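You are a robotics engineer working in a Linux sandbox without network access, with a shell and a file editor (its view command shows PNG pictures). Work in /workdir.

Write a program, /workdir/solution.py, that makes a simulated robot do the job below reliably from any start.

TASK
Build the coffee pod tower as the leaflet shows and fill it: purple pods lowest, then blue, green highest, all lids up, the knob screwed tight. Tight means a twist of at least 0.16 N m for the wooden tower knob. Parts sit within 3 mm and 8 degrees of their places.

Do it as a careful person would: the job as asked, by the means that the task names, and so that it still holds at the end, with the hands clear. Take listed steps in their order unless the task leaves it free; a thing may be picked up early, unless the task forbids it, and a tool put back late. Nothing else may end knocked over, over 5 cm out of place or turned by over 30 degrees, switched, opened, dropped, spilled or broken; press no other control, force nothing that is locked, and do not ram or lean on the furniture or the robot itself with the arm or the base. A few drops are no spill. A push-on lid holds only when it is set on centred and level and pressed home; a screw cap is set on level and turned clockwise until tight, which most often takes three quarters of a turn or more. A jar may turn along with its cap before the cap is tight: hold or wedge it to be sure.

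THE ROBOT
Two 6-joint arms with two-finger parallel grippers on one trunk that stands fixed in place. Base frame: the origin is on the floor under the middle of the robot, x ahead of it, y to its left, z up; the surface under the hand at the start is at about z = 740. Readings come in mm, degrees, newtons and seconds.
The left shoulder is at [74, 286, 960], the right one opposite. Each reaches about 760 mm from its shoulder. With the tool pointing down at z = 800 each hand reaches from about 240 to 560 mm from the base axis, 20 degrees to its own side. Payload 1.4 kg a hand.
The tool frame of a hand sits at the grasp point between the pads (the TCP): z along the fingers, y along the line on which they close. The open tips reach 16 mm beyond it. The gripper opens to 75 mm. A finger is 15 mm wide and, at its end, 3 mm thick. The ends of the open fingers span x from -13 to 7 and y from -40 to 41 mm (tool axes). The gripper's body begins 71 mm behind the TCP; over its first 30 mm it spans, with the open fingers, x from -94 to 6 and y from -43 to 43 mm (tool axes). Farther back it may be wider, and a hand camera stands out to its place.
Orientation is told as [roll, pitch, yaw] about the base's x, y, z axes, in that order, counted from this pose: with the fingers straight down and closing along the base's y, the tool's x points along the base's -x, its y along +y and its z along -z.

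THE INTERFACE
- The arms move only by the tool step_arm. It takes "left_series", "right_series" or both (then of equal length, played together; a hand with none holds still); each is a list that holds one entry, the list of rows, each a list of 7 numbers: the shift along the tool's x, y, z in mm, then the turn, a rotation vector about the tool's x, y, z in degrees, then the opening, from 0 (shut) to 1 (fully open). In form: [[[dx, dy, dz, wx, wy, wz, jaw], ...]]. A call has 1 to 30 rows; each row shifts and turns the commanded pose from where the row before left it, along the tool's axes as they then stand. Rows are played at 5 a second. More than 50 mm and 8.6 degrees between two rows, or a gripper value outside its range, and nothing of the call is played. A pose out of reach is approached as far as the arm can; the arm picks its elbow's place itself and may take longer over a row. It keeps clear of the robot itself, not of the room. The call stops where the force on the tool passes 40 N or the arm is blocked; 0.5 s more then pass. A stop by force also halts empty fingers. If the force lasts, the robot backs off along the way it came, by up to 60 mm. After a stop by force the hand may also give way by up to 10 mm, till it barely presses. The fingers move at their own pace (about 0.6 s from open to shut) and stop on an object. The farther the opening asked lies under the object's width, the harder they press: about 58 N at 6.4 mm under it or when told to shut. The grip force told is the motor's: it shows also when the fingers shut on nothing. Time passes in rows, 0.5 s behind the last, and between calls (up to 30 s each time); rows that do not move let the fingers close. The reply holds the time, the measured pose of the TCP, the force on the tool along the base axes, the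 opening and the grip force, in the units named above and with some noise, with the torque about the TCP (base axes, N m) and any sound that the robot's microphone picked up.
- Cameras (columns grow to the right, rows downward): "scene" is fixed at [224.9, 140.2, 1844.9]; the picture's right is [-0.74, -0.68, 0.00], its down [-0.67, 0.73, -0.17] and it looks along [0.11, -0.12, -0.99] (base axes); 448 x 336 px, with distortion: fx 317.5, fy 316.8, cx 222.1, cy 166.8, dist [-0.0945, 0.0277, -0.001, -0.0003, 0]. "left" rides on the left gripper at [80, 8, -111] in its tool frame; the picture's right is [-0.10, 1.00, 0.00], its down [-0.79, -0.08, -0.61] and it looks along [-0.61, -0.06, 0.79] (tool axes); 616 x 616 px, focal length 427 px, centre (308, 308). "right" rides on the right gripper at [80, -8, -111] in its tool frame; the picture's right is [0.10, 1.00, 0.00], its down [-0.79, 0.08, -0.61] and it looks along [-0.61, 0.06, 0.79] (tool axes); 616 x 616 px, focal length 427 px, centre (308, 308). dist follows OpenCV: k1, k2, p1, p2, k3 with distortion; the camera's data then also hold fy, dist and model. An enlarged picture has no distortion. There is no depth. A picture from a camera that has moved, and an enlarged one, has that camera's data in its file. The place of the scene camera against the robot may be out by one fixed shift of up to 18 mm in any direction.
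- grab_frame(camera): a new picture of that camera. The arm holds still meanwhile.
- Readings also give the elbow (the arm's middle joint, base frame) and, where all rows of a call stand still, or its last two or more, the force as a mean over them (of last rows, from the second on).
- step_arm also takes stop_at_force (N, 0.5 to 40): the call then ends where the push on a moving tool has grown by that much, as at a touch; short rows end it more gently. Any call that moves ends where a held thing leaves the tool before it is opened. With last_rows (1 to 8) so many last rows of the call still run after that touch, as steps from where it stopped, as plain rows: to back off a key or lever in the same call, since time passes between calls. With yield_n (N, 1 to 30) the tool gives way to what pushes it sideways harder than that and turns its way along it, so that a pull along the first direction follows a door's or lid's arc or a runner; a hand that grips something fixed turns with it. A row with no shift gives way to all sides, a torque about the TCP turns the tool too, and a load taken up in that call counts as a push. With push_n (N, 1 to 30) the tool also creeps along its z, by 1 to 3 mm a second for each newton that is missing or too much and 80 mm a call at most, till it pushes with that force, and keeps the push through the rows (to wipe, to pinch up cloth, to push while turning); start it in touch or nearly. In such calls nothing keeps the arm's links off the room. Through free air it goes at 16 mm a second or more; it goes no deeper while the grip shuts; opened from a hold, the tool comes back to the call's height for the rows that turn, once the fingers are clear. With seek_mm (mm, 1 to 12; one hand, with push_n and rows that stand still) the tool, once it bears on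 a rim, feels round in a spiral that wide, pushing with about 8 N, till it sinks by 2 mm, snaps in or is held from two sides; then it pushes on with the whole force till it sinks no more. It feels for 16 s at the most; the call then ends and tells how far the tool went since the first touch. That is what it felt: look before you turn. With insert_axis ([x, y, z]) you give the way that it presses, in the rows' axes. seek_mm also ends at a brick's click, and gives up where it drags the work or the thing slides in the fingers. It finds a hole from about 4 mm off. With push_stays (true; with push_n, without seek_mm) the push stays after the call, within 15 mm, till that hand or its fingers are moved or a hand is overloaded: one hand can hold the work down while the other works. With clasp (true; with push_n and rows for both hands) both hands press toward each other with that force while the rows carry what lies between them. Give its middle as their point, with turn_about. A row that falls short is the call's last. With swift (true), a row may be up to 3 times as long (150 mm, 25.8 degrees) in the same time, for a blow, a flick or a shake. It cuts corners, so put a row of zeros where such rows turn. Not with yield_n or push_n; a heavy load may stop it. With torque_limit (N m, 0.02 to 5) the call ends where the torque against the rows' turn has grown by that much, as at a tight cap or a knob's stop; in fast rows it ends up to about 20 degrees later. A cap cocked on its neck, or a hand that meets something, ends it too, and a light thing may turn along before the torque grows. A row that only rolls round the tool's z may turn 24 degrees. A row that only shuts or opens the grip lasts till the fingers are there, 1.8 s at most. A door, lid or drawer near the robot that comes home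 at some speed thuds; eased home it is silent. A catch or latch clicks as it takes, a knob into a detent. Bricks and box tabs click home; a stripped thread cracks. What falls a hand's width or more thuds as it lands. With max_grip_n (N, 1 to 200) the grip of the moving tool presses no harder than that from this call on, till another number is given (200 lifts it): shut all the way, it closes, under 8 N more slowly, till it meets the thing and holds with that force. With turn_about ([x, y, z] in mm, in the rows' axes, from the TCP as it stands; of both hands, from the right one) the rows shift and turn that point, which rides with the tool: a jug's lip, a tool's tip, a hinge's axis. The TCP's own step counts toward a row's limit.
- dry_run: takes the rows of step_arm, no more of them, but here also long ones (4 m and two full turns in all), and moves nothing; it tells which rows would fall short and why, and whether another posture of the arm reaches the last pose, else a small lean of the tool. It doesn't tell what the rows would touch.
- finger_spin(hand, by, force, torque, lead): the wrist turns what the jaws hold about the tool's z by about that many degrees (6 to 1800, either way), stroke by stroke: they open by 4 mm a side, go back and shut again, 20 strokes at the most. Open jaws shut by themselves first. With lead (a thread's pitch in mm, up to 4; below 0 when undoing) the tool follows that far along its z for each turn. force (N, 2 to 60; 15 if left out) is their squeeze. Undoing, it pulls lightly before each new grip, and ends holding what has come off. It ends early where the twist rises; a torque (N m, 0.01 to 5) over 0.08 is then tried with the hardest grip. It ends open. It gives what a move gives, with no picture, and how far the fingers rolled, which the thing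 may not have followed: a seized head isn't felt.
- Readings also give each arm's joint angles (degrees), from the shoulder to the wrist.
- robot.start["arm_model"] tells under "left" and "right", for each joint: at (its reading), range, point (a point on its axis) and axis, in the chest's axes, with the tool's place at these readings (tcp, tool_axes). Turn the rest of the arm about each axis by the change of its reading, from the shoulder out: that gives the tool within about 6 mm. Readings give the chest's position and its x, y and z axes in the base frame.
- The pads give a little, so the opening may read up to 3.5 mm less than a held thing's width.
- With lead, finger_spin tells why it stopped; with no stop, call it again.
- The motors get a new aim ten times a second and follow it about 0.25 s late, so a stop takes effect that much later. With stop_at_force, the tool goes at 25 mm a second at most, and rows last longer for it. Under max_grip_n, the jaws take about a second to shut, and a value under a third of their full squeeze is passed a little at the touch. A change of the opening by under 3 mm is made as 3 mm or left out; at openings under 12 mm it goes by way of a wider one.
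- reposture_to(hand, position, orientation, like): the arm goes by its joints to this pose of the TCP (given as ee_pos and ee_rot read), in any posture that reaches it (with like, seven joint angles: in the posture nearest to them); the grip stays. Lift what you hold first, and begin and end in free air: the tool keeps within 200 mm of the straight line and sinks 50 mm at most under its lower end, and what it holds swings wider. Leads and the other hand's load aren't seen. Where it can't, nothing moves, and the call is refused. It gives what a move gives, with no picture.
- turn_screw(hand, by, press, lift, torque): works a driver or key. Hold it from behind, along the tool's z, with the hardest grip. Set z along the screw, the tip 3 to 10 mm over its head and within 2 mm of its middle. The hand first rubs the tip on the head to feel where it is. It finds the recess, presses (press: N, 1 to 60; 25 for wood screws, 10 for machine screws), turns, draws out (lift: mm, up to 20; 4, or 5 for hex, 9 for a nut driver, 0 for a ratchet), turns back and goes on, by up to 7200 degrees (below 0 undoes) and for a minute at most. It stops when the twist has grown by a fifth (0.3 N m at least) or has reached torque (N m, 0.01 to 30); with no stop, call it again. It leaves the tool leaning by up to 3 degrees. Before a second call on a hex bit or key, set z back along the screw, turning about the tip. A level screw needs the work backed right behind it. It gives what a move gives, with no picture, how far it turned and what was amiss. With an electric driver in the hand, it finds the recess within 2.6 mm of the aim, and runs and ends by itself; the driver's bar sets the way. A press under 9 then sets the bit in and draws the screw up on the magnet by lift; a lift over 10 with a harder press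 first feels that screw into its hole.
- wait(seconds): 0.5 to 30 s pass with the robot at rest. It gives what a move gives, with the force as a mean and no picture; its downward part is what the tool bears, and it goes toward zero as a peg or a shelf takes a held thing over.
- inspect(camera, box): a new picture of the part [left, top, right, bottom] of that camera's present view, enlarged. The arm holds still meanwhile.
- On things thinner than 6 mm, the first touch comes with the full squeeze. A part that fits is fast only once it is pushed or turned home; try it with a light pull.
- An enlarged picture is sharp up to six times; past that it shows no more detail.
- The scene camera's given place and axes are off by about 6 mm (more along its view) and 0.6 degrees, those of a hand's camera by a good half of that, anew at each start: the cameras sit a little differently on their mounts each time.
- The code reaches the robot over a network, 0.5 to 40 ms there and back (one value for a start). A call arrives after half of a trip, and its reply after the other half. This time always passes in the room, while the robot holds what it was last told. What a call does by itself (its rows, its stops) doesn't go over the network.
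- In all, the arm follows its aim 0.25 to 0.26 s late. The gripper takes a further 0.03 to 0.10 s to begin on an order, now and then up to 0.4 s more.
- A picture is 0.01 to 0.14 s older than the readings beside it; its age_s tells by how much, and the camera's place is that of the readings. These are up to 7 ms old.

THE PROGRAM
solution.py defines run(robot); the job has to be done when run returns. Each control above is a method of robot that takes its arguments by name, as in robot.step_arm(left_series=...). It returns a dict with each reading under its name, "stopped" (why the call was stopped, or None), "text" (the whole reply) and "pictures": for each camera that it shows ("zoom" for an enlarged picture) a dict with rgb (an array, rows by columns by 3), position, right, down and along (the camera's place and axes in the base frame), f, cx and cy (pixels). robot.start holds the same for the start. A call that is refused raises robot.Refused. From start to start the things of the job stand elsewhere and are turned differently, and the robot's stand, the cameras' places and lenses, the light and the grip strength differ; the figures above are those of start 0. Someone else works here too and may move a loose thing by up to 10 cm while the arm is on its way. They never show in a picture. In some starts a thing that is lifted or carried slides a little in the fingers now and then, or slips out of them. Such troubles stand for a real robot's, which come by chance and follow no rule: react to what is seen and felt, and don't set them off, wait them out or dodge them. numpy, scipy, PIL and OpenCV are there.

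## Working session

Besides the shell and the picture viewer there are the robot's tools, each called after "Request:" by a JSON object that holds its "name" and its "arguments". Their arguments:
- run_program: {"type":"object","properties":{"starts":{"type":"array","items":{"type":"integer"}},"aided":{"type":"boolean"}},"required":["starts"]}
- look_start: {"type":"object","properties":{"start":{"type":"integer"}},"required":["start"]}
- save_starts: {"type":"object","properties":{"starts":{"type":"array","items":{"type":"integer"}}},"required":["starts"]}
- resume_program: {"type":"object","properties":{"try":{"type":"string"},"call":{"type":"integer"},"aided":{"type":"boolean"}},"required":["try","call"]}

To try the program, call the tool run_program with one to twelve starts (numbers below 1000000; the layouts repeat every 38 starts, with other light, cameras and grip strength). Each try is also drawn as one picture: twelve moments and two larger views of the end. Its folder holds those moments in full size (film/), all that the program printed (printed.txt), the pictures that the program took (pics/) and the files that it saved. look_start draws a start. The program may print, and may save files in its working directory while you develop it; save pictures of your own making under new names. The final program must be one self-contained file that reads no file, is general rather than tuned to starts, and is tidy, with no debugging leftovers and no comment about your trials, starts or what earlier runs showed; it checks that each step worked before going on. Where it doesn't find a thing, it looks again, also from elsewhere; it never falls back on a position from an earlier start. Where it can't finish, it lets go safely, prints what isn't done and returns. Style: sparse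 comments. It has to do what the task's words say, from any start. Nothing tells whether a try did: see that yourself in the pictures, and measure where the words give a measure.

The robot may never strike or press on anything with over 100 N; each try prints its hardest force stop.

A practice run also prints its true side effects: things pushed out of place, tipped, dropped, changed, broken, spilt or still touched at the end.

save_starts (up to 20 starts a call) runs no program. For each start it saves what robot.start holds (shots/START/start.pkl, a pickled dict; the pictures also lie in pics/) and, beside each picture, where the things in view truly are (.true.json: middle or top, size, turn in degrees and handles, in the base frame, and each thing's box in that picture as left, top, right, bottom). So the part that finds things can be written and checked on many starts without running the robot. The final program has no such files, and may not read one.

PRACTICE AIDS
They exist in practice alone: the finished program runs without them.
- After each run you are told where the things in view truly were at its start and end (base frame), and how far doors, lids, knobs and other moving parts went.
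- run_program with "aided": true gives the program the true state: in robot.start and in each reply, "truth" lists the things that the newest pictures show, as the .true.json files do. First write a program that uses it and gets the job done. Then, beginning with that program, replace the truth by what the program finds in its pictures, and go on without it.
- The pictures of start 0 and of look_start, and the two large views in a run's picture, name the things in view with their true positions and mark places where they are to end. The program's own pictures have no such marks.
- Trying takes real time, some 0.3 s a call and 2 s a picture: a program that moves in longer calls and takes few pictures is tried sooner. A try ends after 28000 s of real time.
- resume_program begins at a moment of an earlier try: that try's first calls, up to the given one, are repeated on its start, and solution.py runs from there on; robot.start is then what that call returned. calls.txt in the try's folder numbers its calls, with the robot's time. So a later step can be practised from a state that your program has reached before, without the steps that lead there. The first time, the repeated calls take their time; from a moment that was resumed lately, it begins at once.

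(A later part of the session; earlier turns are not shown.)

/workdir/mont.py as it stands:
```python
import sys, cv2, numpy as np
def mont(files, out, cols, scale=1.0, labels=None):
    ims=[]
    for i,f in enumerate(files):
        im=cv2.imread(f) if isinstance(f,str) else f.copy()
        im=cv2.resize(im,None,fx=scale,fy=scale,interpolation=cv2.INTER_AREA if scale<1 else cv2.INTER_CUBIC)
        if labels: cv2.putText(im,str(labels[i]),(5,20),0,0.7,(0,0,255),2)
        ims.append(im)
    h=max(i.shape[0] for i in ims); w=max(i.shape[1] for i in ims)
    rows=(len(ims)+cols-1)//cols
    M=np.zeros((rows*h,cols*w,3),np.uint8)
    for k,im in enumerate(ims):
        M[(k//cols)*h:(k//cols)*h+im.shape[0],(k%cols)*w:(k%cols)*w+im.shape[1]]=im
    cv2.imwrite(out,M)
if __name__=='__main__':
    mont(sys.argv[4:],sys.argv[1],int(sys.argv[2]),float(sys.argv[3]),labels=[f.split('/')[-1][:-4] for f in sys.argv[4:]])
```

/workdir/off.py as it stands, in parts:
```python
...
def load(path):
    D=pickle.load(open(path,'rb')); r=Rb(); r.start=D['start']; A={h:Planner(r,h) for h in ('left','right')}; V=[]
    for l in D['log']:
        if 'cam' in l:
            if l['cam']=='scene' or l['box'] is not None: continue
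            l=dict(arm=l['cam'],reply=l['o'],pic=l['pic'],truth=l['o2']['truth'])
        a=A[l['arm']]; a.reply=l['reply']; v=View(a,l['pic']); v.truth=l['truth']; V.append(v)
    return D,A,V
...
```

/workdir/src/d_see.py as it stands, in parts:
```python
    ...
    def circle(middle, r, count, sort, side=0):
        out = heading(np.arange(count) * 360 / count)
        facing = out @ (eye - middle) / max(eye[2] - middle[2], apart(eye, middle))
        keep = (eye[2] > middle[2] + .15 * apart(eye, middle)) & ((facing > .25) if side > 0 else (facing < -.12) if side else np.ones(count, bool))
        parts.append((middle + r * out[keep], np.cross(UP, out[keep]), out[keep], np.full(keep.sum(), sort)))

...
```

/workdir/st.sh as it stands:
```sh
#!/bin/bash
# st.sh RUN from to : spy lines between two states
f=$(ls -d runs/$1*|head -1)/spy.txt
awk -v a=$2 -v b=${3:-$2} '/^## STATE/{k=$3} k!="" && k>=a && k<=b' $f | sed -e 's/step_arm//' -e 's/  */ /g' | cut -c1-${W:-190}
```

View /workdir/view/m.png

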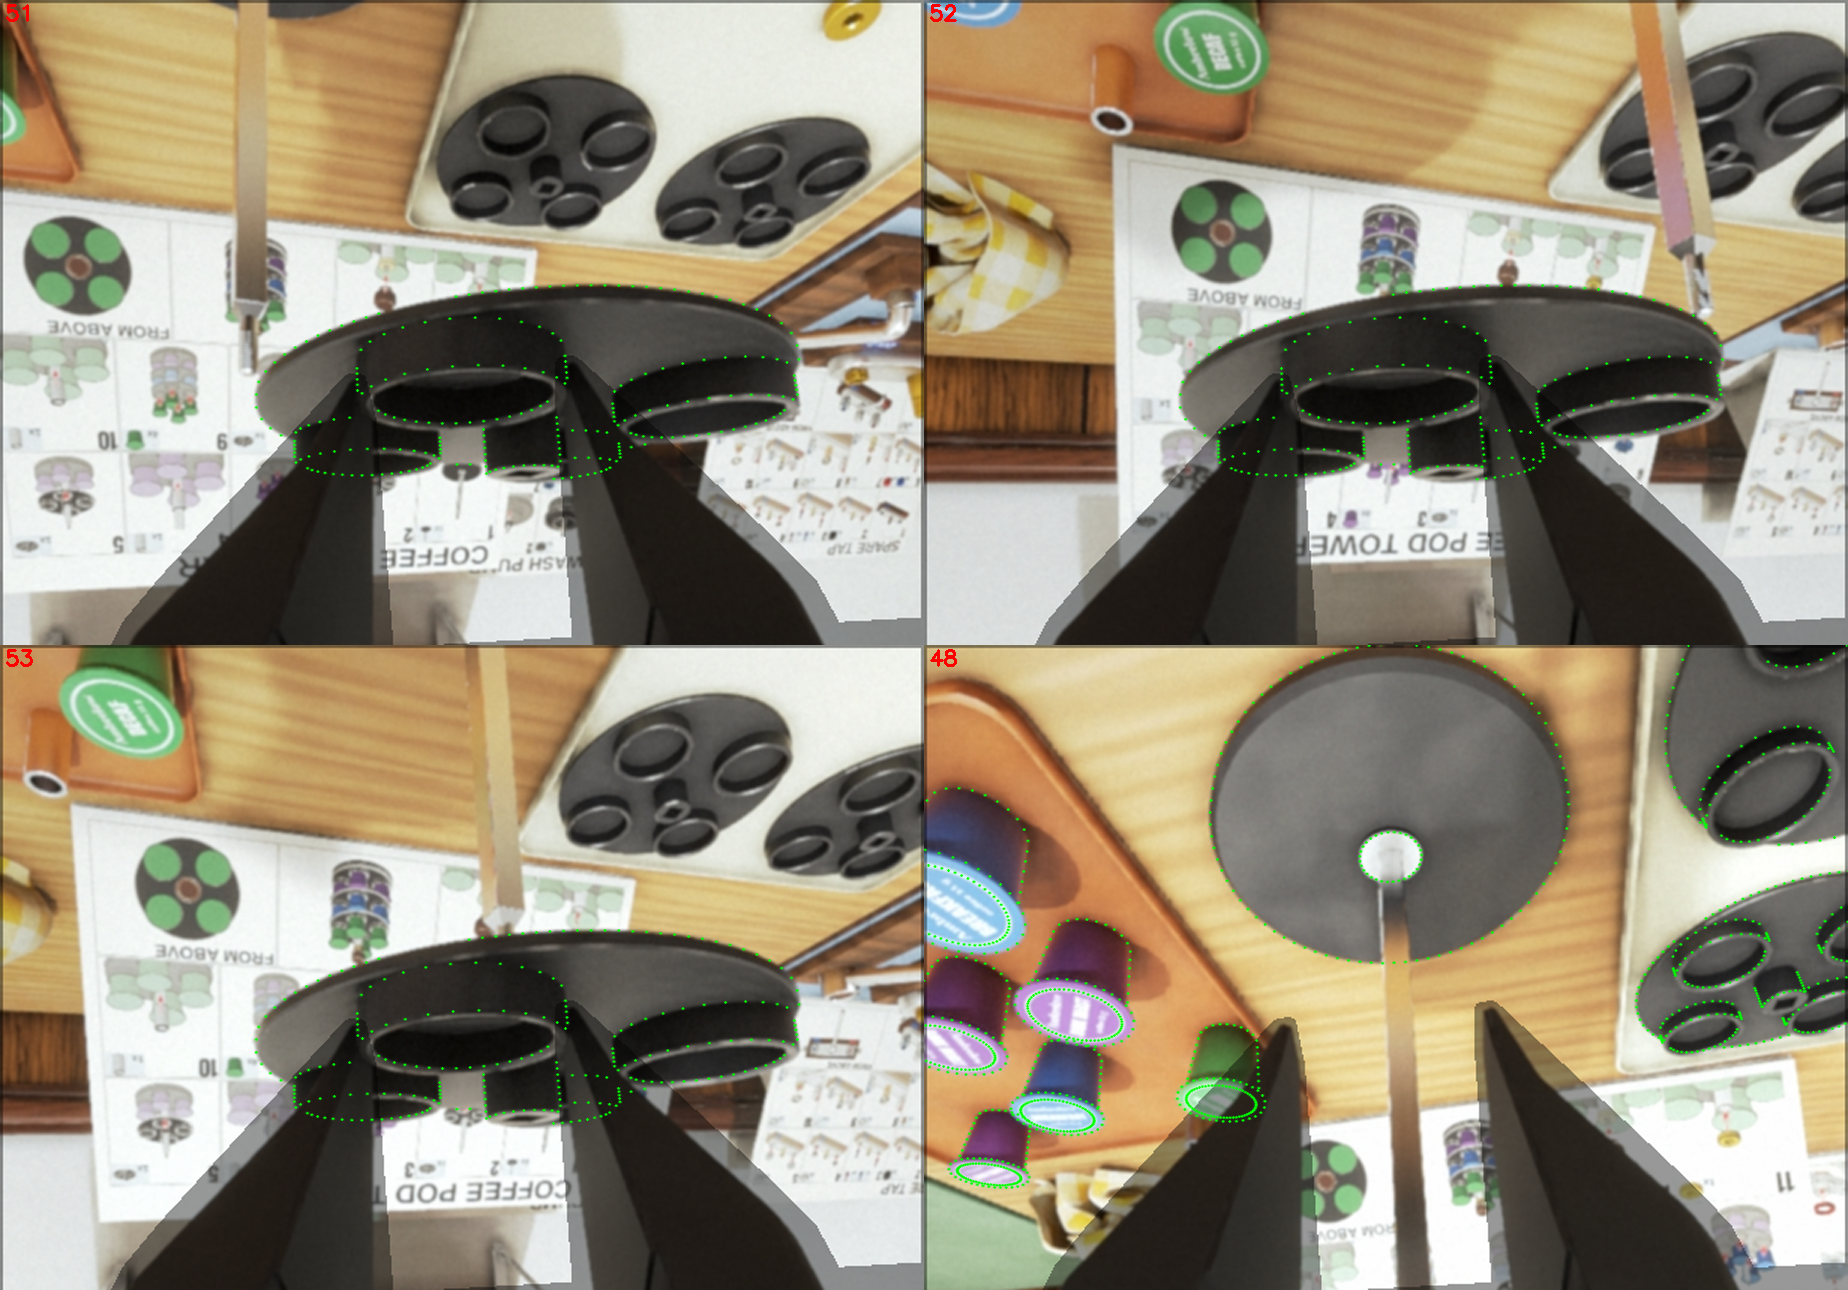

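```bash
cd /workdir && ls; cat off.py; ls shots | wc -l; ls shots/0 shots/0/*; sed -n 1,60p src/d_see.py
```

```text
X0.pkl
X7.pkl
__pycache__
an1.py
an2.py
an3.py
an4.py
an5.py
ba0left.pkl
ba0right.pkl
ba7left.pkl
ba7right.pkl
base.py
cand.pkl
ed.py
fit0.pkl
fit7.pkl
grip_views.pkl
k2.py
kin.py
mk.sh
mont.py
o0.txt
o7.txt
off.py
pics
prof
recal.py
res.py
runs
shots
solution.py
src
src_028
src_030
src_031
st.sh
start0
t.py
t1.py
t10.py
t11.py
t12.py
t13.py
t14.py
t15.py
t16.py
t17.py
t18.py
t19.py
t2.py
t20.py
t21.py
t22.py
t23.py
t24.py
t25.py
t26.py
t3.py
t31.py
t32.py
t4.py
t5.py
t6.py
t7.py
t8.py
t9.py
tr.py
view
vis.py
vw.py
import pickle,sys,glob,time,os
for f in ('a_kin','b_arm','c_plan','d_see','e_map','f_job'):
    if os.path.exists(f'/workdir/src/{f}.py'): exec(compile(open(f'/workdir/src/{f}.py').read(),f'/workdir/src/{f}.py','exec'))
from mont import mont
np.set_printoptions(precision=2,suppress=True,linewidth=220)
class Rb: pass
def load(path):
    D=pickle.load(open(path,'rb')); r=Rb(); r.start=D['start']; A={h:Planner(r,h) for h in ('left','right')}; V=[]
    for l in D['log']:
        if 'cam' in l:
            if l['cam']=='scene' or l['box'] is not None: continue
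            l=dict(arm=l['cam'],reply=l['o'],pic=l['pic'],truth=l['o2']['truth'])
        a=A[l['arm']]; a.reply=l['reply']; v=View(a,l['pic']); v.truth=l['truth']; V.append(v)
    return D,A,V
def draw(v,things,scale=1.5,rows=430,col=(0,0,255),im=None):
    if im is None: im=cv2.resize(np.uint8(v.image[:rows,:,::-1]*(.6+.4*v.free[:rows,:,None])),None,fx=scale,fy=scale,interpolation=cv2.INTER_CUBIC)
    for t in things:
        P=t.p+contour(t,v.p)[0]@t.R.T
        for uv in v.project(P): cv2.circle(im,tuple(np.int32(np.clip((uv+.5)*scale-.5,-1e4,1e4)*16)),12,col,-1,cv2.LINE_AA,4)
    return im
def survey(path):
    D,A,V=load(path); S=Survey([A['left'],A['right']])
    for v in V: S.add(v)
    return D,A,V,S
def devlog(path,s=0):
    g={}; exec(open('/workdir/src/cal.py').read(),g); r=Rb(); r.start=pickle.load(open(f'/workdir/shots/{s}/start.pkl','rb')); A={}
    for h in ('left','right'):
        a=A[h]=Planner(r,h); x,mp,mR=g['CAL'][s,h]; a.x=np.array(x); a.mount=(np.array(mp),np.array(mR)); a.fitted=True
    V=[]
    for l in pickle.load(open(path,'rb')):
        a=A[l['arm']]; a.joints=lambda l=l:l['q']; a.opening=lambda l=l:l['open']; v=View(a,l['pic']); v.tag=l['tag']; v.truth=l['truth']; v.tool=l['tool']; V.append(v)
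    return V
38
shots/0/start.pkl

shots/0:
pics
start.pkl

shots/0/pics:
000_left.json
000_left.png
000_left.true.json
000_right.json
000_right.png
000_right.true.json
000_scene.json
000_scene.png
000_scene.true.json


AREA = np.array([[130., -580.], [790., 840.]])
HUES = {'purple': 277., 'blue': 211., 'green': 138.}
RISE, FALL, EDGE, RIDGE = range(4)
SEAT, DISC, RING, PRINT = 50.1, 4., 12.8, 20.35
TIP, POST = TABLE + 222, 9.9
ROUND = heading(np.arange(0, 360, 5))
# Radius and height of the circle by which each kind is spotted.
MARK = {'pod': (PRINT, 45), 'sleeve': (8.75, 40), 'washer': (13, 5), 'knob': (16.5, 21), 'disc': (74, 4), 'ring': (21.3, RING)}
# Circles on which a kind's colour is read, and its range of hue, saturation and value.
PAINT = {
    'pod': ((17, 18, 23), 45, (100, .07, .3), (310, 1, 1)),
    'sleeve': ((8.75,), 40, (0, 0, .45), (360, .42, 1)),
    'washer': ((7, 9, 11), 8, (32, .35, .25), (66, 1, 1)),
    'knob': ((4, 8, 12), 30, (4, .17, .12), (34, .8, .72)),
    'tier': ((28, 40, 52, 64), DISC, (0, 0, 0), (360, .3, .62)),
    'foot': ((28, 40, 52, 64), 9, (0, 0, 0), (360, .3, .62)),
}
# How far a fit may shift (mm) and turn (degrees) a thing that stands on the table.
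LOOSE = {
    'pod': (3, 3, .5, 1, 1, .01), 'sleeve': (3, 3, .15, .3, .3, .01), 'washer': (3, 3, .15, .7, .7, .01),
    'knob': (3, 3, .15, 3, 3, .01), 'tier': (3, 3, .5, .1, .1, 5), 'foot': (3, 3, .3, .05, .05, .01),
}
CLOSE = {kind: (4, 4, 1.5) + spread[3:] for kind, spread in LOOSE.items()} | {'tier': (4, 4, 2, .4, .4, 4)}
# The same for a thing that lies anyhow: when it's first seen, and later on.
TUMBLED, LEANING = (5, 5, 4, 10, 10, 10), (3, 3, 1, 3, 3, 4)


def grid(step, z):
    return np.stack(np.meshgrid(*(np.arange(a, b, step) for a, b in AREA.T), z), -1).reshape(-1, 3)


def seats(tier, h=0.):
    return tier.p + (SEAT * heading(np.arange(45, 360, 90)) + h * UP) @ tier.R.T


def lathe(profile):
    return np.concatenate([r * ROUND + h * UP for r, h in profile])


def contour(thing, eye):
    """Points, tangents, outward directions and sorts of the edges that show from eye, in the thing's frame."""
    eye = (eye - thing.p) @ thing.R
    parts = []

    def circle(middle, r, count, sort, side=0):
        out = heading(np.arange(count) * 360 / count)
        facing = out @ (eye - middle) / max(eye[2] - middle[2], apart(eye, middle))
        keep = (eye[2] > middle[2] + .15 * apart(eye, middle)) & ((facing > .25) if side > 0 else (facing < -.12) if side else np.ones(count, bool))
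        parts.append((middle + r * out[keep], np.cross(UP, out[keep]), out[keep], np.full(keep.sum(), sort)))

    def flanks(middle, r, heights):
        if apart(eye, middle) > max(eye[2], 2 * r):
            out = np.repeat(heading(bearing(eye - middle) + deg(np.arccos(r / apart(eye, middle))) * np.array([1, -1])), len(heights), 0)
            parts.append((middle + r * out + np.tile(heights, 2)[:, None] * UP, 0 * out + UP, out, np.full(len(out), RISE)))

    def flatten(points):
        rays = (points - eye) @ np.linalg.svd((thing.height / 2 * UP - eye)[None])[2].T
        return np.float32(rays[:, 1:] / np.abs(rays[:, :1]))
```

```bash
cd /workdir && python - <<'E'
import json,glob,collections,numpy as np
d=json.load(open('shots/10/pics/000_scene.true.json')); print(type(d), len(d)); print(json.dumps(d)[:900])
far=collections.defaultdict(list)
for s in range(38):
    T={}
    for c in ('scene','left','right'):
        d=json.load(open(f'shots/{s}/pics/000_{c}.true.json'))
        for t in (d if isinstance(d,list) else d['things']):
            p=t.get('middle') or t.get('top'); T[t['name'],tuple(np.round(p))]=p
    for (n,_),p in T.items():
        r=min(np.hypot(p[0]-60,p[1]-300),np.hypot(p[0]-60,p[1]+300)); far[n].append((round(r),s,round(p[0]),round(p[1])))
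    print(s,len(T),end='; ')
for n,v in far.items(): v.sort(); print('\n',n,len(v),v[:2],v[-4:],end='')
E
```

```text
<class 'dict'> 2
{"time_s": 0.0, "things": [{"name": "pod tower foot", "centre": [583.0, 157.0, 851.0], "size": [148.0, 148.0, 222.0], "yaw": -86.0, "tilt": 0, "foot_top_z": [740.0, 962.0], "box": [158, 122, 198, 171]}, {"name": "black tier", "centre": [611.0, 508.0, 755.0], "size": [148.0, 148.0, 22.0], "yaw": -90.0, "tilt": 0, "foot_top_z": [744.0, 766.0], "box": [76, 209, 123, 254]}, {"name": "purple pod", "centre": [407.0, -9.0, 766.0], "size": [51.0, 51.0, 45.0], "yaw": -90.0, "tilt": 0, "foot_top_z": [744.0, 789.0], "box": [236, 144, 250, 161]}, {"name": "purple pod", "centre": [486.0, -88.0, 766.0], "size": [51.0, 51.0, 45.0], "yaw": -20.0, "tilt": 0, "foot_top_z": [744.0, 789.0], "box": [231, 123, 244, 139]}, {"name": "purple pod", "centre": [441.0, -327.0, 762.0], "size": [51.0, 51.0, 45.0], "yaw": -81.0, "tilt": 0, "foot_top_z": [740.0, 785.0], "box": [272, 95, 284, 109]}, {"name": "purple pod"AttributeError: 'NoneType' object has no attribute 'rint'

The above exception was the direct cause of the following exception:

Traceback (most recent call last):
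  File "<stdin>", line 9, in <module>
TypeError: loop of ufunc does not support argument 0 of type NoneType which has no callable rint method
```

```bash
cd /workdir && python - <<'E'
import json,glob,collections,numpy as np
far=collections.defaultdict(list)
for s in range(38):
    T={}
    for c in ('scene','left','right'):
        d=json.load(open(f'shots/{s}/pics/000_{c}.true.json'))
        for t in d['things']:
            p=t.get('centre')
            if p: T[t['name'],tuple(np.round(p))]=p
    for (n,_),p in T.items():
        r=min(np.hypot(p[0]-60,p[1]-300),np.hypot(p[0]-60,p[1]+300)); far[n].append((round(r),s,round(p[0]),round(p[1])))
    print(s,len(T),end='; ')
for n,v in far.items(): v.sort(); print('\n',n,len(v),v[:2],v[-4:],end='')
E
```

```text
0 16; 1 16; 2 16; 3 16; 4 16; 5 16; 6 16; 7 16; 8 16; 9 16; 10 16; 11 16; 12 16; 13 16; 14 16; 15 16; 16 16; 17 16; 18 16; 19 16; 20 16; 21 16; 22 16; 23 16; 24 16; 25 16; 26 16; 27 16; 28 16; 29 16; 30 16; 31 16; 32 16; 33 16; 34 16; 35 16; 36 16; 37 16; 
 pod tower foot 38 [(387, 8, 443, 246), (391, 7, 419, 146)] [(542, 10, 583, 157), (557, 0, 554, 43), (571, 15, 593, 95), (594, 3, 599, 50)]
 black tier 114 [(223, 18, 281, 271), (232, 7, 289, 336)] [(588, 31, 561, 608), (589, 10, 611, 508), (589, 36, 611, 508), (608, 16, 611, 558)]
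 purple pod 152 [(185, 28, 241, -339), (200, 37, 260, -298)] [(566, 2, 599, -128), (570, 32, 604, -130), (573, 6, 594, -93), (631, 16, 644, -62)]
 chrome sleeve 74 [(253, 23, 311, -272), (261, 8, 311, -228)] [(640, 10, 643, -37), (640, 27, 643, -37), (640, 36, 643, -37), (650, 16, 643, 13)]
 blue pod 151 [(194, 7, 253, -324), (203, 9, 263, -313)] [(567, 26, 614, -419), (569, 16, 565, -38), (601, 16, 650, -186), (626, 31, 610, -2)]
 green pod 79 [(170, 37, 213, -374), (197, 18, 257, -296)] [(461, 20, 513, -212), (464, 16, 486, -117), (500, 24, 556, -366), (551, 30, 588, -142)]
```

```bash
cd /workdir && cat shots/0/pics/000_scene.json | head -c 600; cat > t2.py <<'E'
import json,cv2,numpy as np
from mont import mont
ims=[]
for s in range(38):
    c=json.load(open(f'shots/{s}/pics/000_scene.json')); im=cv2.imread(f'shots/{s}/pics/000_scene.png')
    X,Y=np.meshgrid(np.arange(760,180,-2.),np.arange(860,200,-2.),indexing='ij'); P=np.dstack([X,Y,0*X+750])-c['position']
    R=np.array([c['right'],c['down'],c['along']]); Q=P@R.T
    K=np.array([[c.get('fx',c.get('f')),0,c['cx']],[0,c['fy'],c['cy']],[0,0,1]])
    uv=cv2.projectPoints(Q.reshape(-1,3),np.zeros(3),np.zeros(3),K,np.array(c['dist']))[0].reshape(*X.shape,2).astype(np.float32)
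    o=cv2.remap(im,uv[...,0],uv[...,1],cv2.INTER_CUBIC)
    for r,col in ((520,(0,255,0)),(600,(0,0,255))): cv2.circle(o,(int((860-300)/2),int((760-60)/2)),r//2,col,1)
    ims.append(cv2.resize(o,None,fx=.72,fy=.72,interpolation=cv2.INTER_AREA))
mont(ims,'view/m.png',8,1,labels=list(range(38)))
E
python t2.py
```

```text
{"position": [224.9, 140.2, 1844.9], "right": [-0.7365, -0.6765, 0.0], "down": [-0.6669, 0.7261, -0.1673], "along": [0.1132, -0.1232, -0.9859], "f": 317.5, "cx": 222.1, "cy": 166.8, "fy": 316.8, "dist": [-0.0945, 0.0277, -0.001, -0.0003, 0], "model": "radial", "age_s": 0.049}
```

View /workdir/view/m.png

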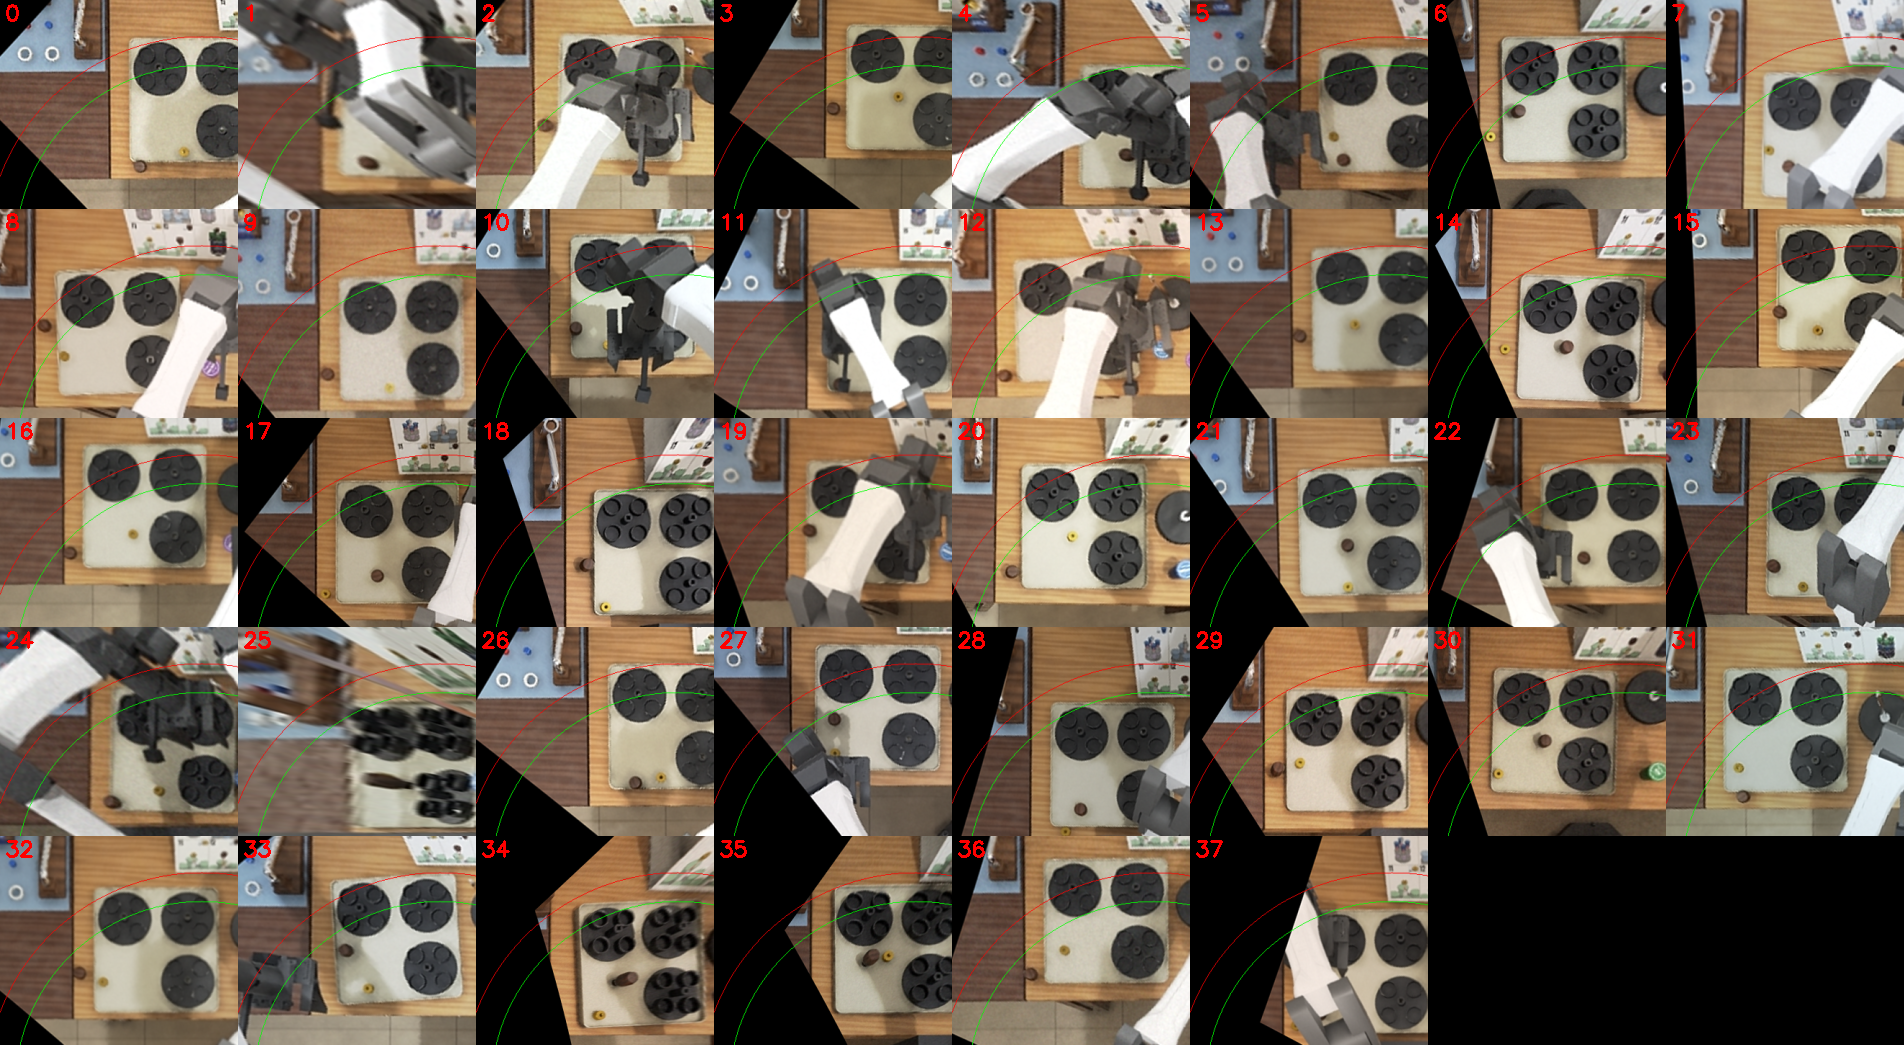

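```bash
cd /workdir && ./st.sh 032_start7 61 62 | grep -E '^##|torque_limit' | grep -v -E 'sink|view|align' | cut -c1-210 | head -90
```

```text
## STATE 61 tower 21 call 1681 t 1742.2 cpu 178
## > tighten ()
## follow <knob [420. 144.1 955.7] lean 0.9 yaw 88.6> moved [-1. 0.7 -0.7] seen 1.00 share 0.78
## > stroke (left, [[421.9 143.9 973.9 32.6 -10. ]
1697 l rows 30 [ -3. -2.3 4.1 20.9 -0.8 118.2] jaw 0.00 {'torque_limit': 0.2} t 1764.1 F [-1.8, 0.2, 0.8] T 0.1 open 33.5 55.1 p [420.6 140.4 977. ] 
## < stroke False
## follow <knob [419.3 143.5 955.5] lean 0.9 yaw 88.6> moved [-2.8 0.3 -0.8] seen 1.00 share 0.62
## > stroke (left, [[423. 143.8 973.7 32.6 -10. ]
1709 l rows 30 [ -4. -2.3 -1.6 20.9 -0.8 118.2] jaw 0.00 {'torque_limit': 0.2} t 1782.2 F [1.4, -2.7, 0.1] T 0.08 open 33.3 54.9 p [421.3 142. 973.8] 
## < stroke False
## follow <knob [420.2 144.2 954.7] lean 1.1 yaw 88.6> moved [-1.9 0.9 -0.8] seen 1.00 share 0.65
## > stroke (left, [[423. 143.8 972.9 32.6 -10. ]
1723 l rows 30 [ -3.6 -2.3 -0.7 20.9 -0.8 118.2] jaw 0.00 {'torque_limit': 0.2} t 1802.2 F [-5.8, -0.3, -1.5] T 0.09 open 33.4 54.5 p [421.4 141.5 972.5] 
## < stroke False
## follow <knob [419.2 144. 955.2] lean 0.4 yaw 88.6> moved [-3. 0.7 0.4] seen 1.00 share 0.73
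## > stroke (left, [[423. 143.8 973.3 32.6 -10. ]
1737 l rows 30 [ -4.8 -2.3 -3.1 20.9 -0.9 118.2] jaw 0.00 {'torque_limit': 0.2} t 1821.7 F [0.8, -0.8, 0.0] T 0.08 open 33.5 55.0 p [421.7 141.1 972.6] 
## < stroke False
## follow <knob [419.7 144.3 954.4] lean 0.9 yaw 88.6> moved [-2.4 1.1 -0.8] seen 1.00 share 0.65
## > stroke (left, [[423. 143.8 972.5 32.6 -10. ]
1753 l rows 30 [ -4.8 -2.4 -4. 20.9 -0.9 118.2] jaw 0.00 {'torque_limit': 0.2} t 1843.1 F [-5.6, 1.6, -6.2] T 0.02 open 33.4 54.7 p [421.3 141.5 972.3] 
## < stroke False
## follow <knob [420.2 144.3 953.9] lean 0.3 yaw 88.6> moved [-1.9 1. -0.5] seen 1.00 share 0.60
## > stroke (left, [[423. 143.8 972. 32.6 -10. ]
1766 l rows 30 [ -6.1 -2.3 -8. 20.9 -1.1 118.2] jaw 0.00 {'torque_limit': 0.2} t 1863.1 F [-1.8, -0.1, -1.9] T 0.05 open 33.3 54.6 p [421.5 141.7 971.3] 
## < stroke False
## follow <knob [419.6 143.9 954.3] lean 0.6 yaw 88.6> moved [-2.5 0.7 0.4] seen 1.00 share 0.68
## > stroke (left, [[423. 143.8 972.4 32.6 -10. ]
1779 l rows 30 [ -5.1 -2.3 -6.5 20.9 -0.9 118.2] jaw 0.00 {'torque_limit': 0.2} t 1882.0 F [3.0, -5.1, 0.2] T 0.07 open 33.5 55.0 p [421.5 142.3 972.5] 
## < stroke False
## follow <knob [419.6 144. 953.7] lean 0.8 yaw 88.6> moved [-2.5 0.8 -0.6] seen 1.00 share 0.76
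## > stroke (left, [[423. 143.8 971.8 32.6 -10. ]
1792 l rows 30 [ -6.2 -2.3 -9.4 20.9 -1. 118.2] jaw 0.00 {'torque_limit': 0.2} t 1901.3 F [1.6, -2.0, -2.1] T 0.05 open 33.4 54.9 p [422.2 141.7 971.1] 
## < stroke False
## follow <knob [419.7 144. 953.2] lean 0.9 yaw 88.6> moved [-2.4 0.7 -0.4] seen 1.00 share 0.67
## > stroke (left, [[423. 143.8 971.4 32.6 -10. ]
1804 l rows 30 [ -5.7 -2.4 -7.7 20.9 -1. 118.2] jaw 0.00 {'torque_limit': 0.2} t 1919.3 F [-3.3, 1.2, -5.2] T 0.07 open 33.3 55.2 p [421.3 142.3 973.3] 
## < stroke False
## follow <knob [419.4 144.3 953.2] lean 0.5 yaw 88.6> moved [-2.7 1.1 -0.1] seen 1.00 share 0.77
## > stroke (left, [[423. 143.8 971.4 32.6 -10. ]
1818 l rows 30 [ -6.7 -2.3 -11.1 20.9 -1.1 118.2] jaw 0.00 {'torque_limit': 0.2} t 1938.9 F [1.3, -2.1, -5.2] T 0.11 open 33.5 55.0 p [422.2 143.1 971.3] 
## < stroke False
## follow <knob [419.4 144.1 952.9] lean 0.5 yaw 88.6> moved [-1.2 -0.2 1. ] seen 1.00 share 0.79
## > stroke (left, [[421.5 144.8 971. 32.6 -10. ]
1830 l rows 30 [ -5.9 -2.4 -9.9 20.9 -0.9 118.2] jaw 0.00 {'torque_limit': 0.2} t 1957.1 F [-4.8, 1.4, -8.7] T 0.08 open 33.5 54.3 p [420.7 143.3 972.8] 
## < stroke False
## follow <knob [419.5 144.8 952.3] lean 0.6 yaw 88.6> moved [-1.2 -0.1 -0.3] seen 1.00 share 0.74
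## > stroke (left, [[421.5 145.4 970.5 32.6 -10. ]
1842 l rows 30 [ -7. -2.4 -10.3 20.9 -1.2 118.2] jaw 0.00 {'torque_limit': 0.2} t 1975.5 F [-3.0, 0.3, -6.3] T 0.01 open 33.3 54.8 p [421.8 144. 972.3] 
## < stroke False
## follow <knob [419. 144.7 952.5] lean 0.2 yaw 88.6> moved [-1.6 -0.3 -0.1] seen 1.00 share 0.78
## > stroke (left, [[421.5 145.5 970.7 32.6 -10. ]
1857 l rows 30 [ -6.6 -2.4 -11.5 20.9 -1. 118.2] jaw 0.00 {'torque_limit': 0.2} t 1996.2 F [1.1, -2.3, -1.7] T 0.04 open 33.5 55.1 p [422.5 142.9 974.7] 
## < stroke False
## follow <knob [418.8 145. 952.4] lean 0.4 yaw 88.6> moved [-0.8 0.9 -1.6] seen 1.00 share 0.75
## > stroke (left, [[420.5 144.6 970.6 32.6 -10. ]
1875 l rows 30 [ -7.5 -2.2 -13.8 20.9 -1.2 118.2] jaw 0.00 {'torque_limit': 0.2} t 2018.8 F [-0.6, -0.9, -2.4] T 0.03 open 33.5 54.8 p [420.9 142.7 974.6] 
## < stroke False
## follow <knob [419. 145. 952.1] lean 0.6 yaw 88.6> moved [-0.7 0.8 -0.4] seen 1.00 share 0.74
## > stroke (left, [[420.5 144.7 970.2 32.6 -10. ]
1888 l rows 30 [ -7.4 -2.2 -15.4 20.9 -1.1 118.2] jaw 0.00 {'torque_limit': 0.2} t 2038.2 F [-0.6, -1.0, -4.5] T 0.05 open 33.4 54.5 p [421.7 144.6 972.6] 
## < stroke False
## follow <knob [419.4 146.1 951.4] lean 0.6 yaw 88.6> moved [-2.8 2.9 -0.4] seen 1.00 share 0.79
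## > stroke (left, [[423. 143.8 969.6 32.6 -10. ]
1903 l rows 30 [ -8.2 -1.8 -19.4 20.9 -1.1 118.2] jaw 0.00 {'torque_limit': 0.2} t 2058.6 F [3.7, -1.0, -8.4] T 0.06 open 33.5 54.8 p [425.6 146.7 972.1] 
## < stroke False
## follow <knob [419. 144.9 955.2] lean 1.4 yaw 88.6> moved [-3.1 1.6 3.8] seen 1.00 share 0.34
## > stroke (left, [[423. 143.8 969.6 32.6 -10. ]
1917 l rows 30 [ -8.7 -2.1 -16.6 20.9 -1.3 118.2] jaw 0.00 {'torque_limit': 0.2} t 2078.2 F [-1.5, 1.4, -8.4] T 0.03 open 33.5 55.4 p [425.1 151.6 971.9] 
## < stroke False
## follow <knob [420.4 147.9 954.4] lean 1.9 yaw 88.6> moved [-1.7 4.7 2.9] seen 1.00 share 0.49
## > stroke (left, [[423. 143.8 969.6 32.6 -10. ]
1937 l rows 30 [ -8.5 -1.7 -19.4 20.9 -1.2 118.2] jaw 0.00 {'torque_limit': 0.2} t 2102.3 F [-1.3, 1.7, -6.9] T 0.18 open 33.5 55.0 p [426.1 154.1 973.6] 
## < stroke False
## follow <knob [420.9 147.1 956.7] lean 1.2 yaw 88.6> moved [-1.3 3.9 5.3] seen 1.00 share 0.52
## > stroke (left, [[423. 143.8 974.9 32.6 -10. ]
1951 l rows 30 [ -9. -2. -19.9 20.9 -1.2 118.2] jaw 0.00 {'torque_limit': 0.2} t 2118.3 F [-0.1, 0.5, 2.2] T -0.1 open 33.5 55.4 p [431.4 142.6 974.8] ['stopped in row 7 (left hand): the tor
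## < stroke True
## follow <knob [423.1 142.5 959.6] lean 0.3 yaw 88.6> moved [ 0.9 -0.8 2.9] seen 1.00 share 0.30
## > stroke (left, [[423. 143.8 974.9 32.6 -10. ]
1982 l rows 30 [ -3. -2.2 0.5 20.9 -0.7 118.2] jaw 0.00 {'torque_limit': 0.2} t 2144.6 F [-1.6, 0.1, 0.5] T -0.13 open 33.3 54.9 p [427.1 137.2 977.2] ['stopped in row 3 (left hand): the tor
## < stroke True
## follow <knob [422.8 143.3 956.7] lean 0.0 yaw 88.6> moved [ 0.7 0. -0.1] seen 1.00 share 0.30
## > stroke (left, [[423. 143.8 974.9 32.6 -10. ]
2003 l rows 30 [ -3. -2.2 0.9 20.9 -0.7 118.2] jaw 0.00 {'torque_limit': 0.2} t 2162.2 F [0.1, -0.1, 0.4] T -0.05 open 33.3 54.8 p [426.8 138. 974.1] ['stopped in row 3 (left hand): the torq
## < stroke True
## follow <knob [422.5 143.1 957.5] lean 0.6 yaw 88.6> moved [ 0.3 -0.2 0.7] seen 1.00 share 0.34
## > stroke (left, [[423. 143.8 974.9 32.6 -10. ]
2016 l rows 30 [ -2.2 -2.3 0.6 20.9 -0.5 118.2] jaw 0.00 {'torque_limit': 0.2} t 2173.1 F [0.1, 0.5, 0.7] T -0.17 open 33.5 54.9 p [428. 138.1 976.8] ['stopped in row 2 (left hand): the torq
## < stroke True
```

```bash
cd /workdir && W=260 ./st.sh 032_start10 1 | tail -40; W=260 ./st.sh 032_start13 1 | tail -22
```

```text
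## STATE 1 tower 0 call 151 t 258.2 cpu 87
152 l rows 14 [ 68.8 104.7 -137.4 -12. 11.7 -22.1] jaw 0.85 t 261.7 F [-0.6, 1.0, 0.8] T -0.04 open 63.8 0.0 p [507.2 177.9 901.9] 
153 l rows 1 [0. 0. 0. 0. 0. 0.] jaw 0.85 t 262.4 F [-1.8, 0.7, -0.6] T 0.01 open 63.8 0.0 p [507.4 178.4 902.2] 
154 grab_frame l rows 0 jaw 0.00 {'camera': 'left'}
## view 40 [-15.3 462.8 900. 0.9 -20. ]
## follow <foot [583.2 165.6 737.8] lean 0.1 yaw -0.1> moved [-0.4 0.1 -0.3] seen 1.00 share 0.89
## > carry_foot (<foot [583.2 165.6 737.8] lean 0.1 yaw -0.1>)
155 l rows 2 [0. 0. 0. 0. 0. 0.] jaw 0.59 {'max_grip_n': 200} t 263.8 F [-0.9, -0.1, 0.0] T -0.02 open 43.9 0.0 p [507.3 178.5 902.2] 
156 l rows 2 [-9.1 7.6 -2.3 -0. -5. -0.1] jaw 0.59 t 264.8 F [-4.2, 0.8, -0.7] T 0.02 open 43.9 0.0 p [514.6 183.7 901. ] 
157 l rows 1 [0. 0. 0. 0. 0. 0.] jaw 0.59 t 265.5 F [0.2, 0.8, 0.0] T 0.01 open 43.9 0.0 p [514.7 183.9 901.3] 
158 grab_frame l rows 0 jaw 0.00 {'camera': 'left'}
## view 41 [-14.4 470.2 905.1 0. -25. ]
## follow <foot [583. 165.5 738.5] lean 0.1 yaw -0.1> moved [-0.3 -0.1 0.7] seen 0.93 share 0.93
159 l rows 6 [-34.3 -0.8 19.5 0.1 -15.2 -0.4] jaw 0.59 t 267.5 F [5.3, -1.3, 0.5] T 0.06 open 43.9 0.1 p [555. 174.3 903.1] 
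160 l rows 1 [-0.4 -0.9 -1.1 0. -0.1 0.1] jaw 0.59 t 268.3 F [0.8, -0.5, 0.3] T -0.01 open 43.9 0.0 p [554.3 173.1 901.8] 
161 l rows 1 [-1. -0.1 -1.5 -0. -0.2 0.1] jaw 0.59 t 269.0 F [0.7, 0.2, -0.1] T 0.01 open 43.9 0.1 p [554.2 173. 903.5] 
162 l rows 3 [-22.8 -0.6 19.7 0. -0.1 -0. ] jaw 0.59 t 270.2 F [-5.2, 1.8, -1.1] T -0.03 open 43.9 0.1 p [583.7 164.5 908.5] 
163 l rows 1 [ 0.4 0.5 -0.3 -0. 0.3 0. ] jaw 0.59 t 270.9 F [0.5, 0.5, 0.2] T -0.03 open 43.9 0.0 p [583.8 165.1 910. ] 
164 l rows 1 [ 0.4 0.1 -0.3 -0. 0.3 0. ] jaw 0.59 t 271.8 F [-3.7, 1.3, -0.4] T -0.02 open 43.9 0.2 p [582.8 165. 908.7] 
165 l rows 2 [0. 0. 0. 0. 0. 0.] jaw 0.00 {'max_grip_n': 200} t 273.3 F [-1.2, 0.1, 0.8] T 0.11 open 12.3 60.5 p [583.2 165.4 908.9] 
166 l rows 2 [0. 0. 0. 0. 0. 0.] jaw 0.00 {'max_grip_n': 200} t 274.3 F [-1.7, 0.8, 0.5] T 0.14 open 12.3 59.7 p [583.2 165.4 908.9] 
167 l rows 5 [-23.1 0.6 -26.3 -0. 0. 0. ] jaw 0.00 t 275.8 F [-3.1, 1.1, -9.9] T 0.12 open 9.9 60.1 p [566.4 170.4 911.7] 
168 l rows 1 [-17.5 -0.2 -7. 0.3 -3. 0.1] jaw 0.00 t 276.6 F [-4.0, 1.8, -10.1] T 0.04 open 9.9 60.2 p [567.6 171. 912.4] 
169 l rows 1 [-17.1 -0.7 -6.9 0.2 -3.1 -0.1] jaw 0.00 t 277.5 F [-6.3, 2.3, -12.8] T -0.05 open 9.9 60.5 p [567.8 170.4 912.9] 
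170 l rows 1 [-17.1 -0.5 -6.8 0.2 -3.1 -0. ] jaw 0.00 t 278.3 F [-6.6, 1.6, -13.5] T 0.02 open 9.9 60.1 p [568.3 171.1 913.8] 
171 l rows 1 [-16.9 -1. -6.3 0.1 -3. -0.1] jaw 0.00 t 279.0 F [-4.5, 0.9, -15.0] T -0.03 open 9.9 60.1 p [569.4 169.1 916. ] 
172 l rows 5 [ 10.9 -14.9 -34.7 1.3 -2.4 0.7] jaw 0.00 t 280.6 F [4.4, -1.2, -12.2] T 0.01 open 9.9 60.0 p [531.3 163.5 932.1] 
173 l rows 5 [ 17.7 -15.6 -30.7 1.3 -1.5 0.9] jaw 0.00 t 282.1 F [5.5, -1.4, -12.1] T 0.0 open 9.9 60.1 p [494. 160.2 936.4] 
174 l rows 5 [ 20.4 -17.9 -30.7 2. -0.7 1.1] jaw 0.00 t 283.7 F [2.7, -0.6, -13.2] T 0.03 open 9.9 60.1 p [452.4 157.7 941.2] 
175 l rows 5 [ 21.8 -20.5 -29. 2.3 -0.4 1.3] jaw 0.00 t 285.2 F [2.7, -2.3, -13.3] T 0.04 open 9.9 59.8 p [410.5 153.4 943.7] 
176 l rows 1 [ 0.3 -0.1 2.8 -0.1 -0.1 -0. ] jaw 0.00 t 286.0 F [-0.1, 0.0, -13.0] T -0.01 open 9.9 59.8 p [411.9 152.5 943.6] 
177 l rows 1 [ 0.9 0.2 2.1 -0.1 0. -0. ] jaw 0.00 t 286.7 F [1.0, -0.4, -11.7] T 0.03 open 9.9 60.2 p [412.5 152. 943.4] 
178 l rows 1 [ 1.1 0.3 1.9 -0. 0.2 -0. ] jaw 0.00 t 287.5 F [-0.6, 0.4, -12.2] T 0.0 open 9.9 60.1 p [413.6 151.5 941.5] 
179 l rows 5 [11.3 -0.1 8.6 0. -0. -0. ] jaw 0.00 t 289.0 F [-0.7, 0.3, -12.1] T 0.0 open 9.9 60.2 p [412.8 151.7 926.7] 
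180 l rows 5 [11.3 -0.1 8.6 0. -0. -0. ] jaw 0.00 t 291.1 F [1.7, -1.4, -1.0] T 0.02 open 9.9 60.3 p [412.2 151.1 917.5] ['stopped in row 5 (left hand): the arm was blocked; the commanded pose is now the measured one']
181 l rows 2 [0. 0. 0. 0. 0. 0.] jaw 0.59 t 292.2 F [0.6, 0.3, -0.6] T -0.01 open 43.9 0.1 p [413. 150.9 917.8] 
182 l rows 2 [ 8.4 -0.2 9.2 -0.1 0.3 0.2] jaw 0.59 t 293.2 F [0.5, -0.5, 1.0] T 0.0 open 43.9 0.1 p [413.6 150.5 909.4] 
183 l rows 5 [ 57.9 1.2 -38.7 -0.1 15.3 0.4] jaw 0.59 t 294.7 F [0.3, -1.1, -1.6] T 0.05 open 43.9 0.1 p [349.6 179. 903.7] 
## ! carry_foot Trouble('stopped in row 5 (left hand): the arm was blocked; the commanded pose is now the measured one')
158 l rows 1 [-1.1 -0.9 -1.6 0.1 -0.4 0.1] jaw 0.59 t 264.9 F [1.6, -0.5, 1.3] T 0.0 open 43.7 0.0 p [512. 123.1 903.2] 
159 l rows 1 [-0.3 -0.6 -1. -0. -0. 0.1] jaw 0.59 t 265.7 F [0.8, 0.1, -0.8] T -0.03 open 43.7 0.0 p [511.3 122.5 905.2] 
160 l rows 3 [-22.4 -1.3 20.1 0. -0. 0. ] jaw 0.59 t 266.8 F [-1.2, 1.9, -0.7] T 0.0 open 43.7 0.0 p [538.7 111.6 908. ] 
161 l rows 2 [0. 0. 0. 0. 0. 0.] jaw 0.00 {'max_grip_n': 200} t 268.0 F [0.0, 0.1, 0.7] T 0.07 open 12.7 58.6 p [538.7 109.9 908.8] 
162 l rows 2 [0. 0. 0. 0. 0. 0.] jaw 0.00 {'max_grip_n': 200} t 268.9 F [0.7, -0.1, 1.3] T 0.1 open 12.7 59.4 p [538.7 109.9 908.8] 
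163 l rows 5 [-23.5 -3.4 -25.5 -0. 0. 0. ] jaw 0.00 t 270.5 F [-3.5, -5.2, -7.2] T 0.35 open 9.7 49.3 p [517.6 108.8 914.1] 
164 l rows 1 [-17.9 3.9 -5.2 -0.7 -2.9 0.3] jaw 0.00 t 271.2 F [-1.4, 0.0, -9.3] T -0.09 open 9.7 59.1 p [519.1 115.7 912.4] 
165 l rows 1 [-19. 0.1 -5.6 0. -3.3 -0. ] jaw 0.00 t 272.0 F [-1.8, 0.2, -15.3] T -0.05 open 9.7 58.4 p [521.2 118.9 913.9] 
166 l rows 1 [-18.1 -2.1 -5. 0.2 -3.2 0.2] jaw 0.00 t 272.9 F [-7.1, 1.5, -14.4] T -0.02 open 9.7 58.9 p [525. 121. 914.1] 
167 l rows 1 [-17. -3.9 -5.6 0.7 -2.8 0. ] jaw 0.00 t 273.7 F [-3.2, 0.4, -14.9] T -0.05 open 9.7 59.1 p [531.9 118.8 921.7] 
168 l rows 5 [ 15.9 -18.3 -34.6 2. -1.5 0.9] jaw 0.00 t 275.2 F [2.7, -0.9, -13.4] T -0.04 open 9.7 58.4 p [490.5 119.7 931.3] 
169 l rows 5 [ 19.6 -19.7 -32. 2.3 -1.1 1.1] jaw 0.00 t 276.8 F [3.5, -1.2, -12.7] T -0.02 open 9.7 59.1 p [449.3 117.9 937.7] 
170 l rows 5 [ 22.5 -20. -30.6 2.4 -0.5 1.2] jaw 0.00 t 278.3 F [2.4, -1.0, -12.8] T -0.03 open 9.7 59.4 p [406.8 118. 940.2] 
171 l rows 1 [-1.3 -0.2 1.3 0. -0.4 -0.1] jaw 0.00 t 279.1 F [-1.0, 1.4, -13.1] T -0.05 open 9.7 59.3 p [407.7 117.5 939.6] 
172 l rows 1 [-1.2 -0.2 0.8 0.1 -0.3 -0.1] jaw 0.00 t 279.8 F [0.7, -0.8, -13.1] T -0.02 open 9.7 58.9 p [408.1 117.6 939.9] 
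173 l rows 1 [-0.9 -0.4 0.8 0.1 -0.2 -0.1] jaw 0.00 t 280.6 F [-0.4, 0.6, -14.1] T 0.02 open 9.7 58.9 p [408.6 117.3 940.2] 
174 l rows 5 [11.2 1.5 8.6 0. -0. -0. ] jaw 0.00 t 282.1 F [1.4, -1.2, -12.3] T -0.04 open 9.7 59.0 p [409.4 116.2 931.7] 
175 l rows 5 [11.2 1.5 8.6 0. -0. -0. ] jaw 0.00 t 284.2 F [2.0, -0.5, -1.1] T 0.05 open 9.7 59.2 p [409.7 116.4 916. ] ['stopped in row 5 (left hand): the arm was blocked; the commanded pose is now the measured one']
176 l rows 2 [0. 0. 0. 0. 0. 0.] jaw 0.59 t 285.4 F [0.3, -1.0, -0.4] T -0.02 open 43.7 0.1 p [409.8 116.1 916.2] 
177 l rows 1 [ 7.3 1.1 8. 0. -0.2 -0.1] jaw 0.59 t 286.1 F [0.4, -0.8, 1.0] T 0.03 open 43.7 0.1 p [411.7 114.9 910.9] 
178 l rows 5 [ 57.3 3.9 -38.6 -1.5 15.1 -0.7] jaw 0.59 t 287.9 F [-2.4, 2.3, -1.4] T -0.02 open 43.7 0.1 p [348.5 148.9 904.3] 
## ! carry_foot Trouble('stopped in row 5 (left hand): the arm was blocked; the commanded pose is now the measured one')
```

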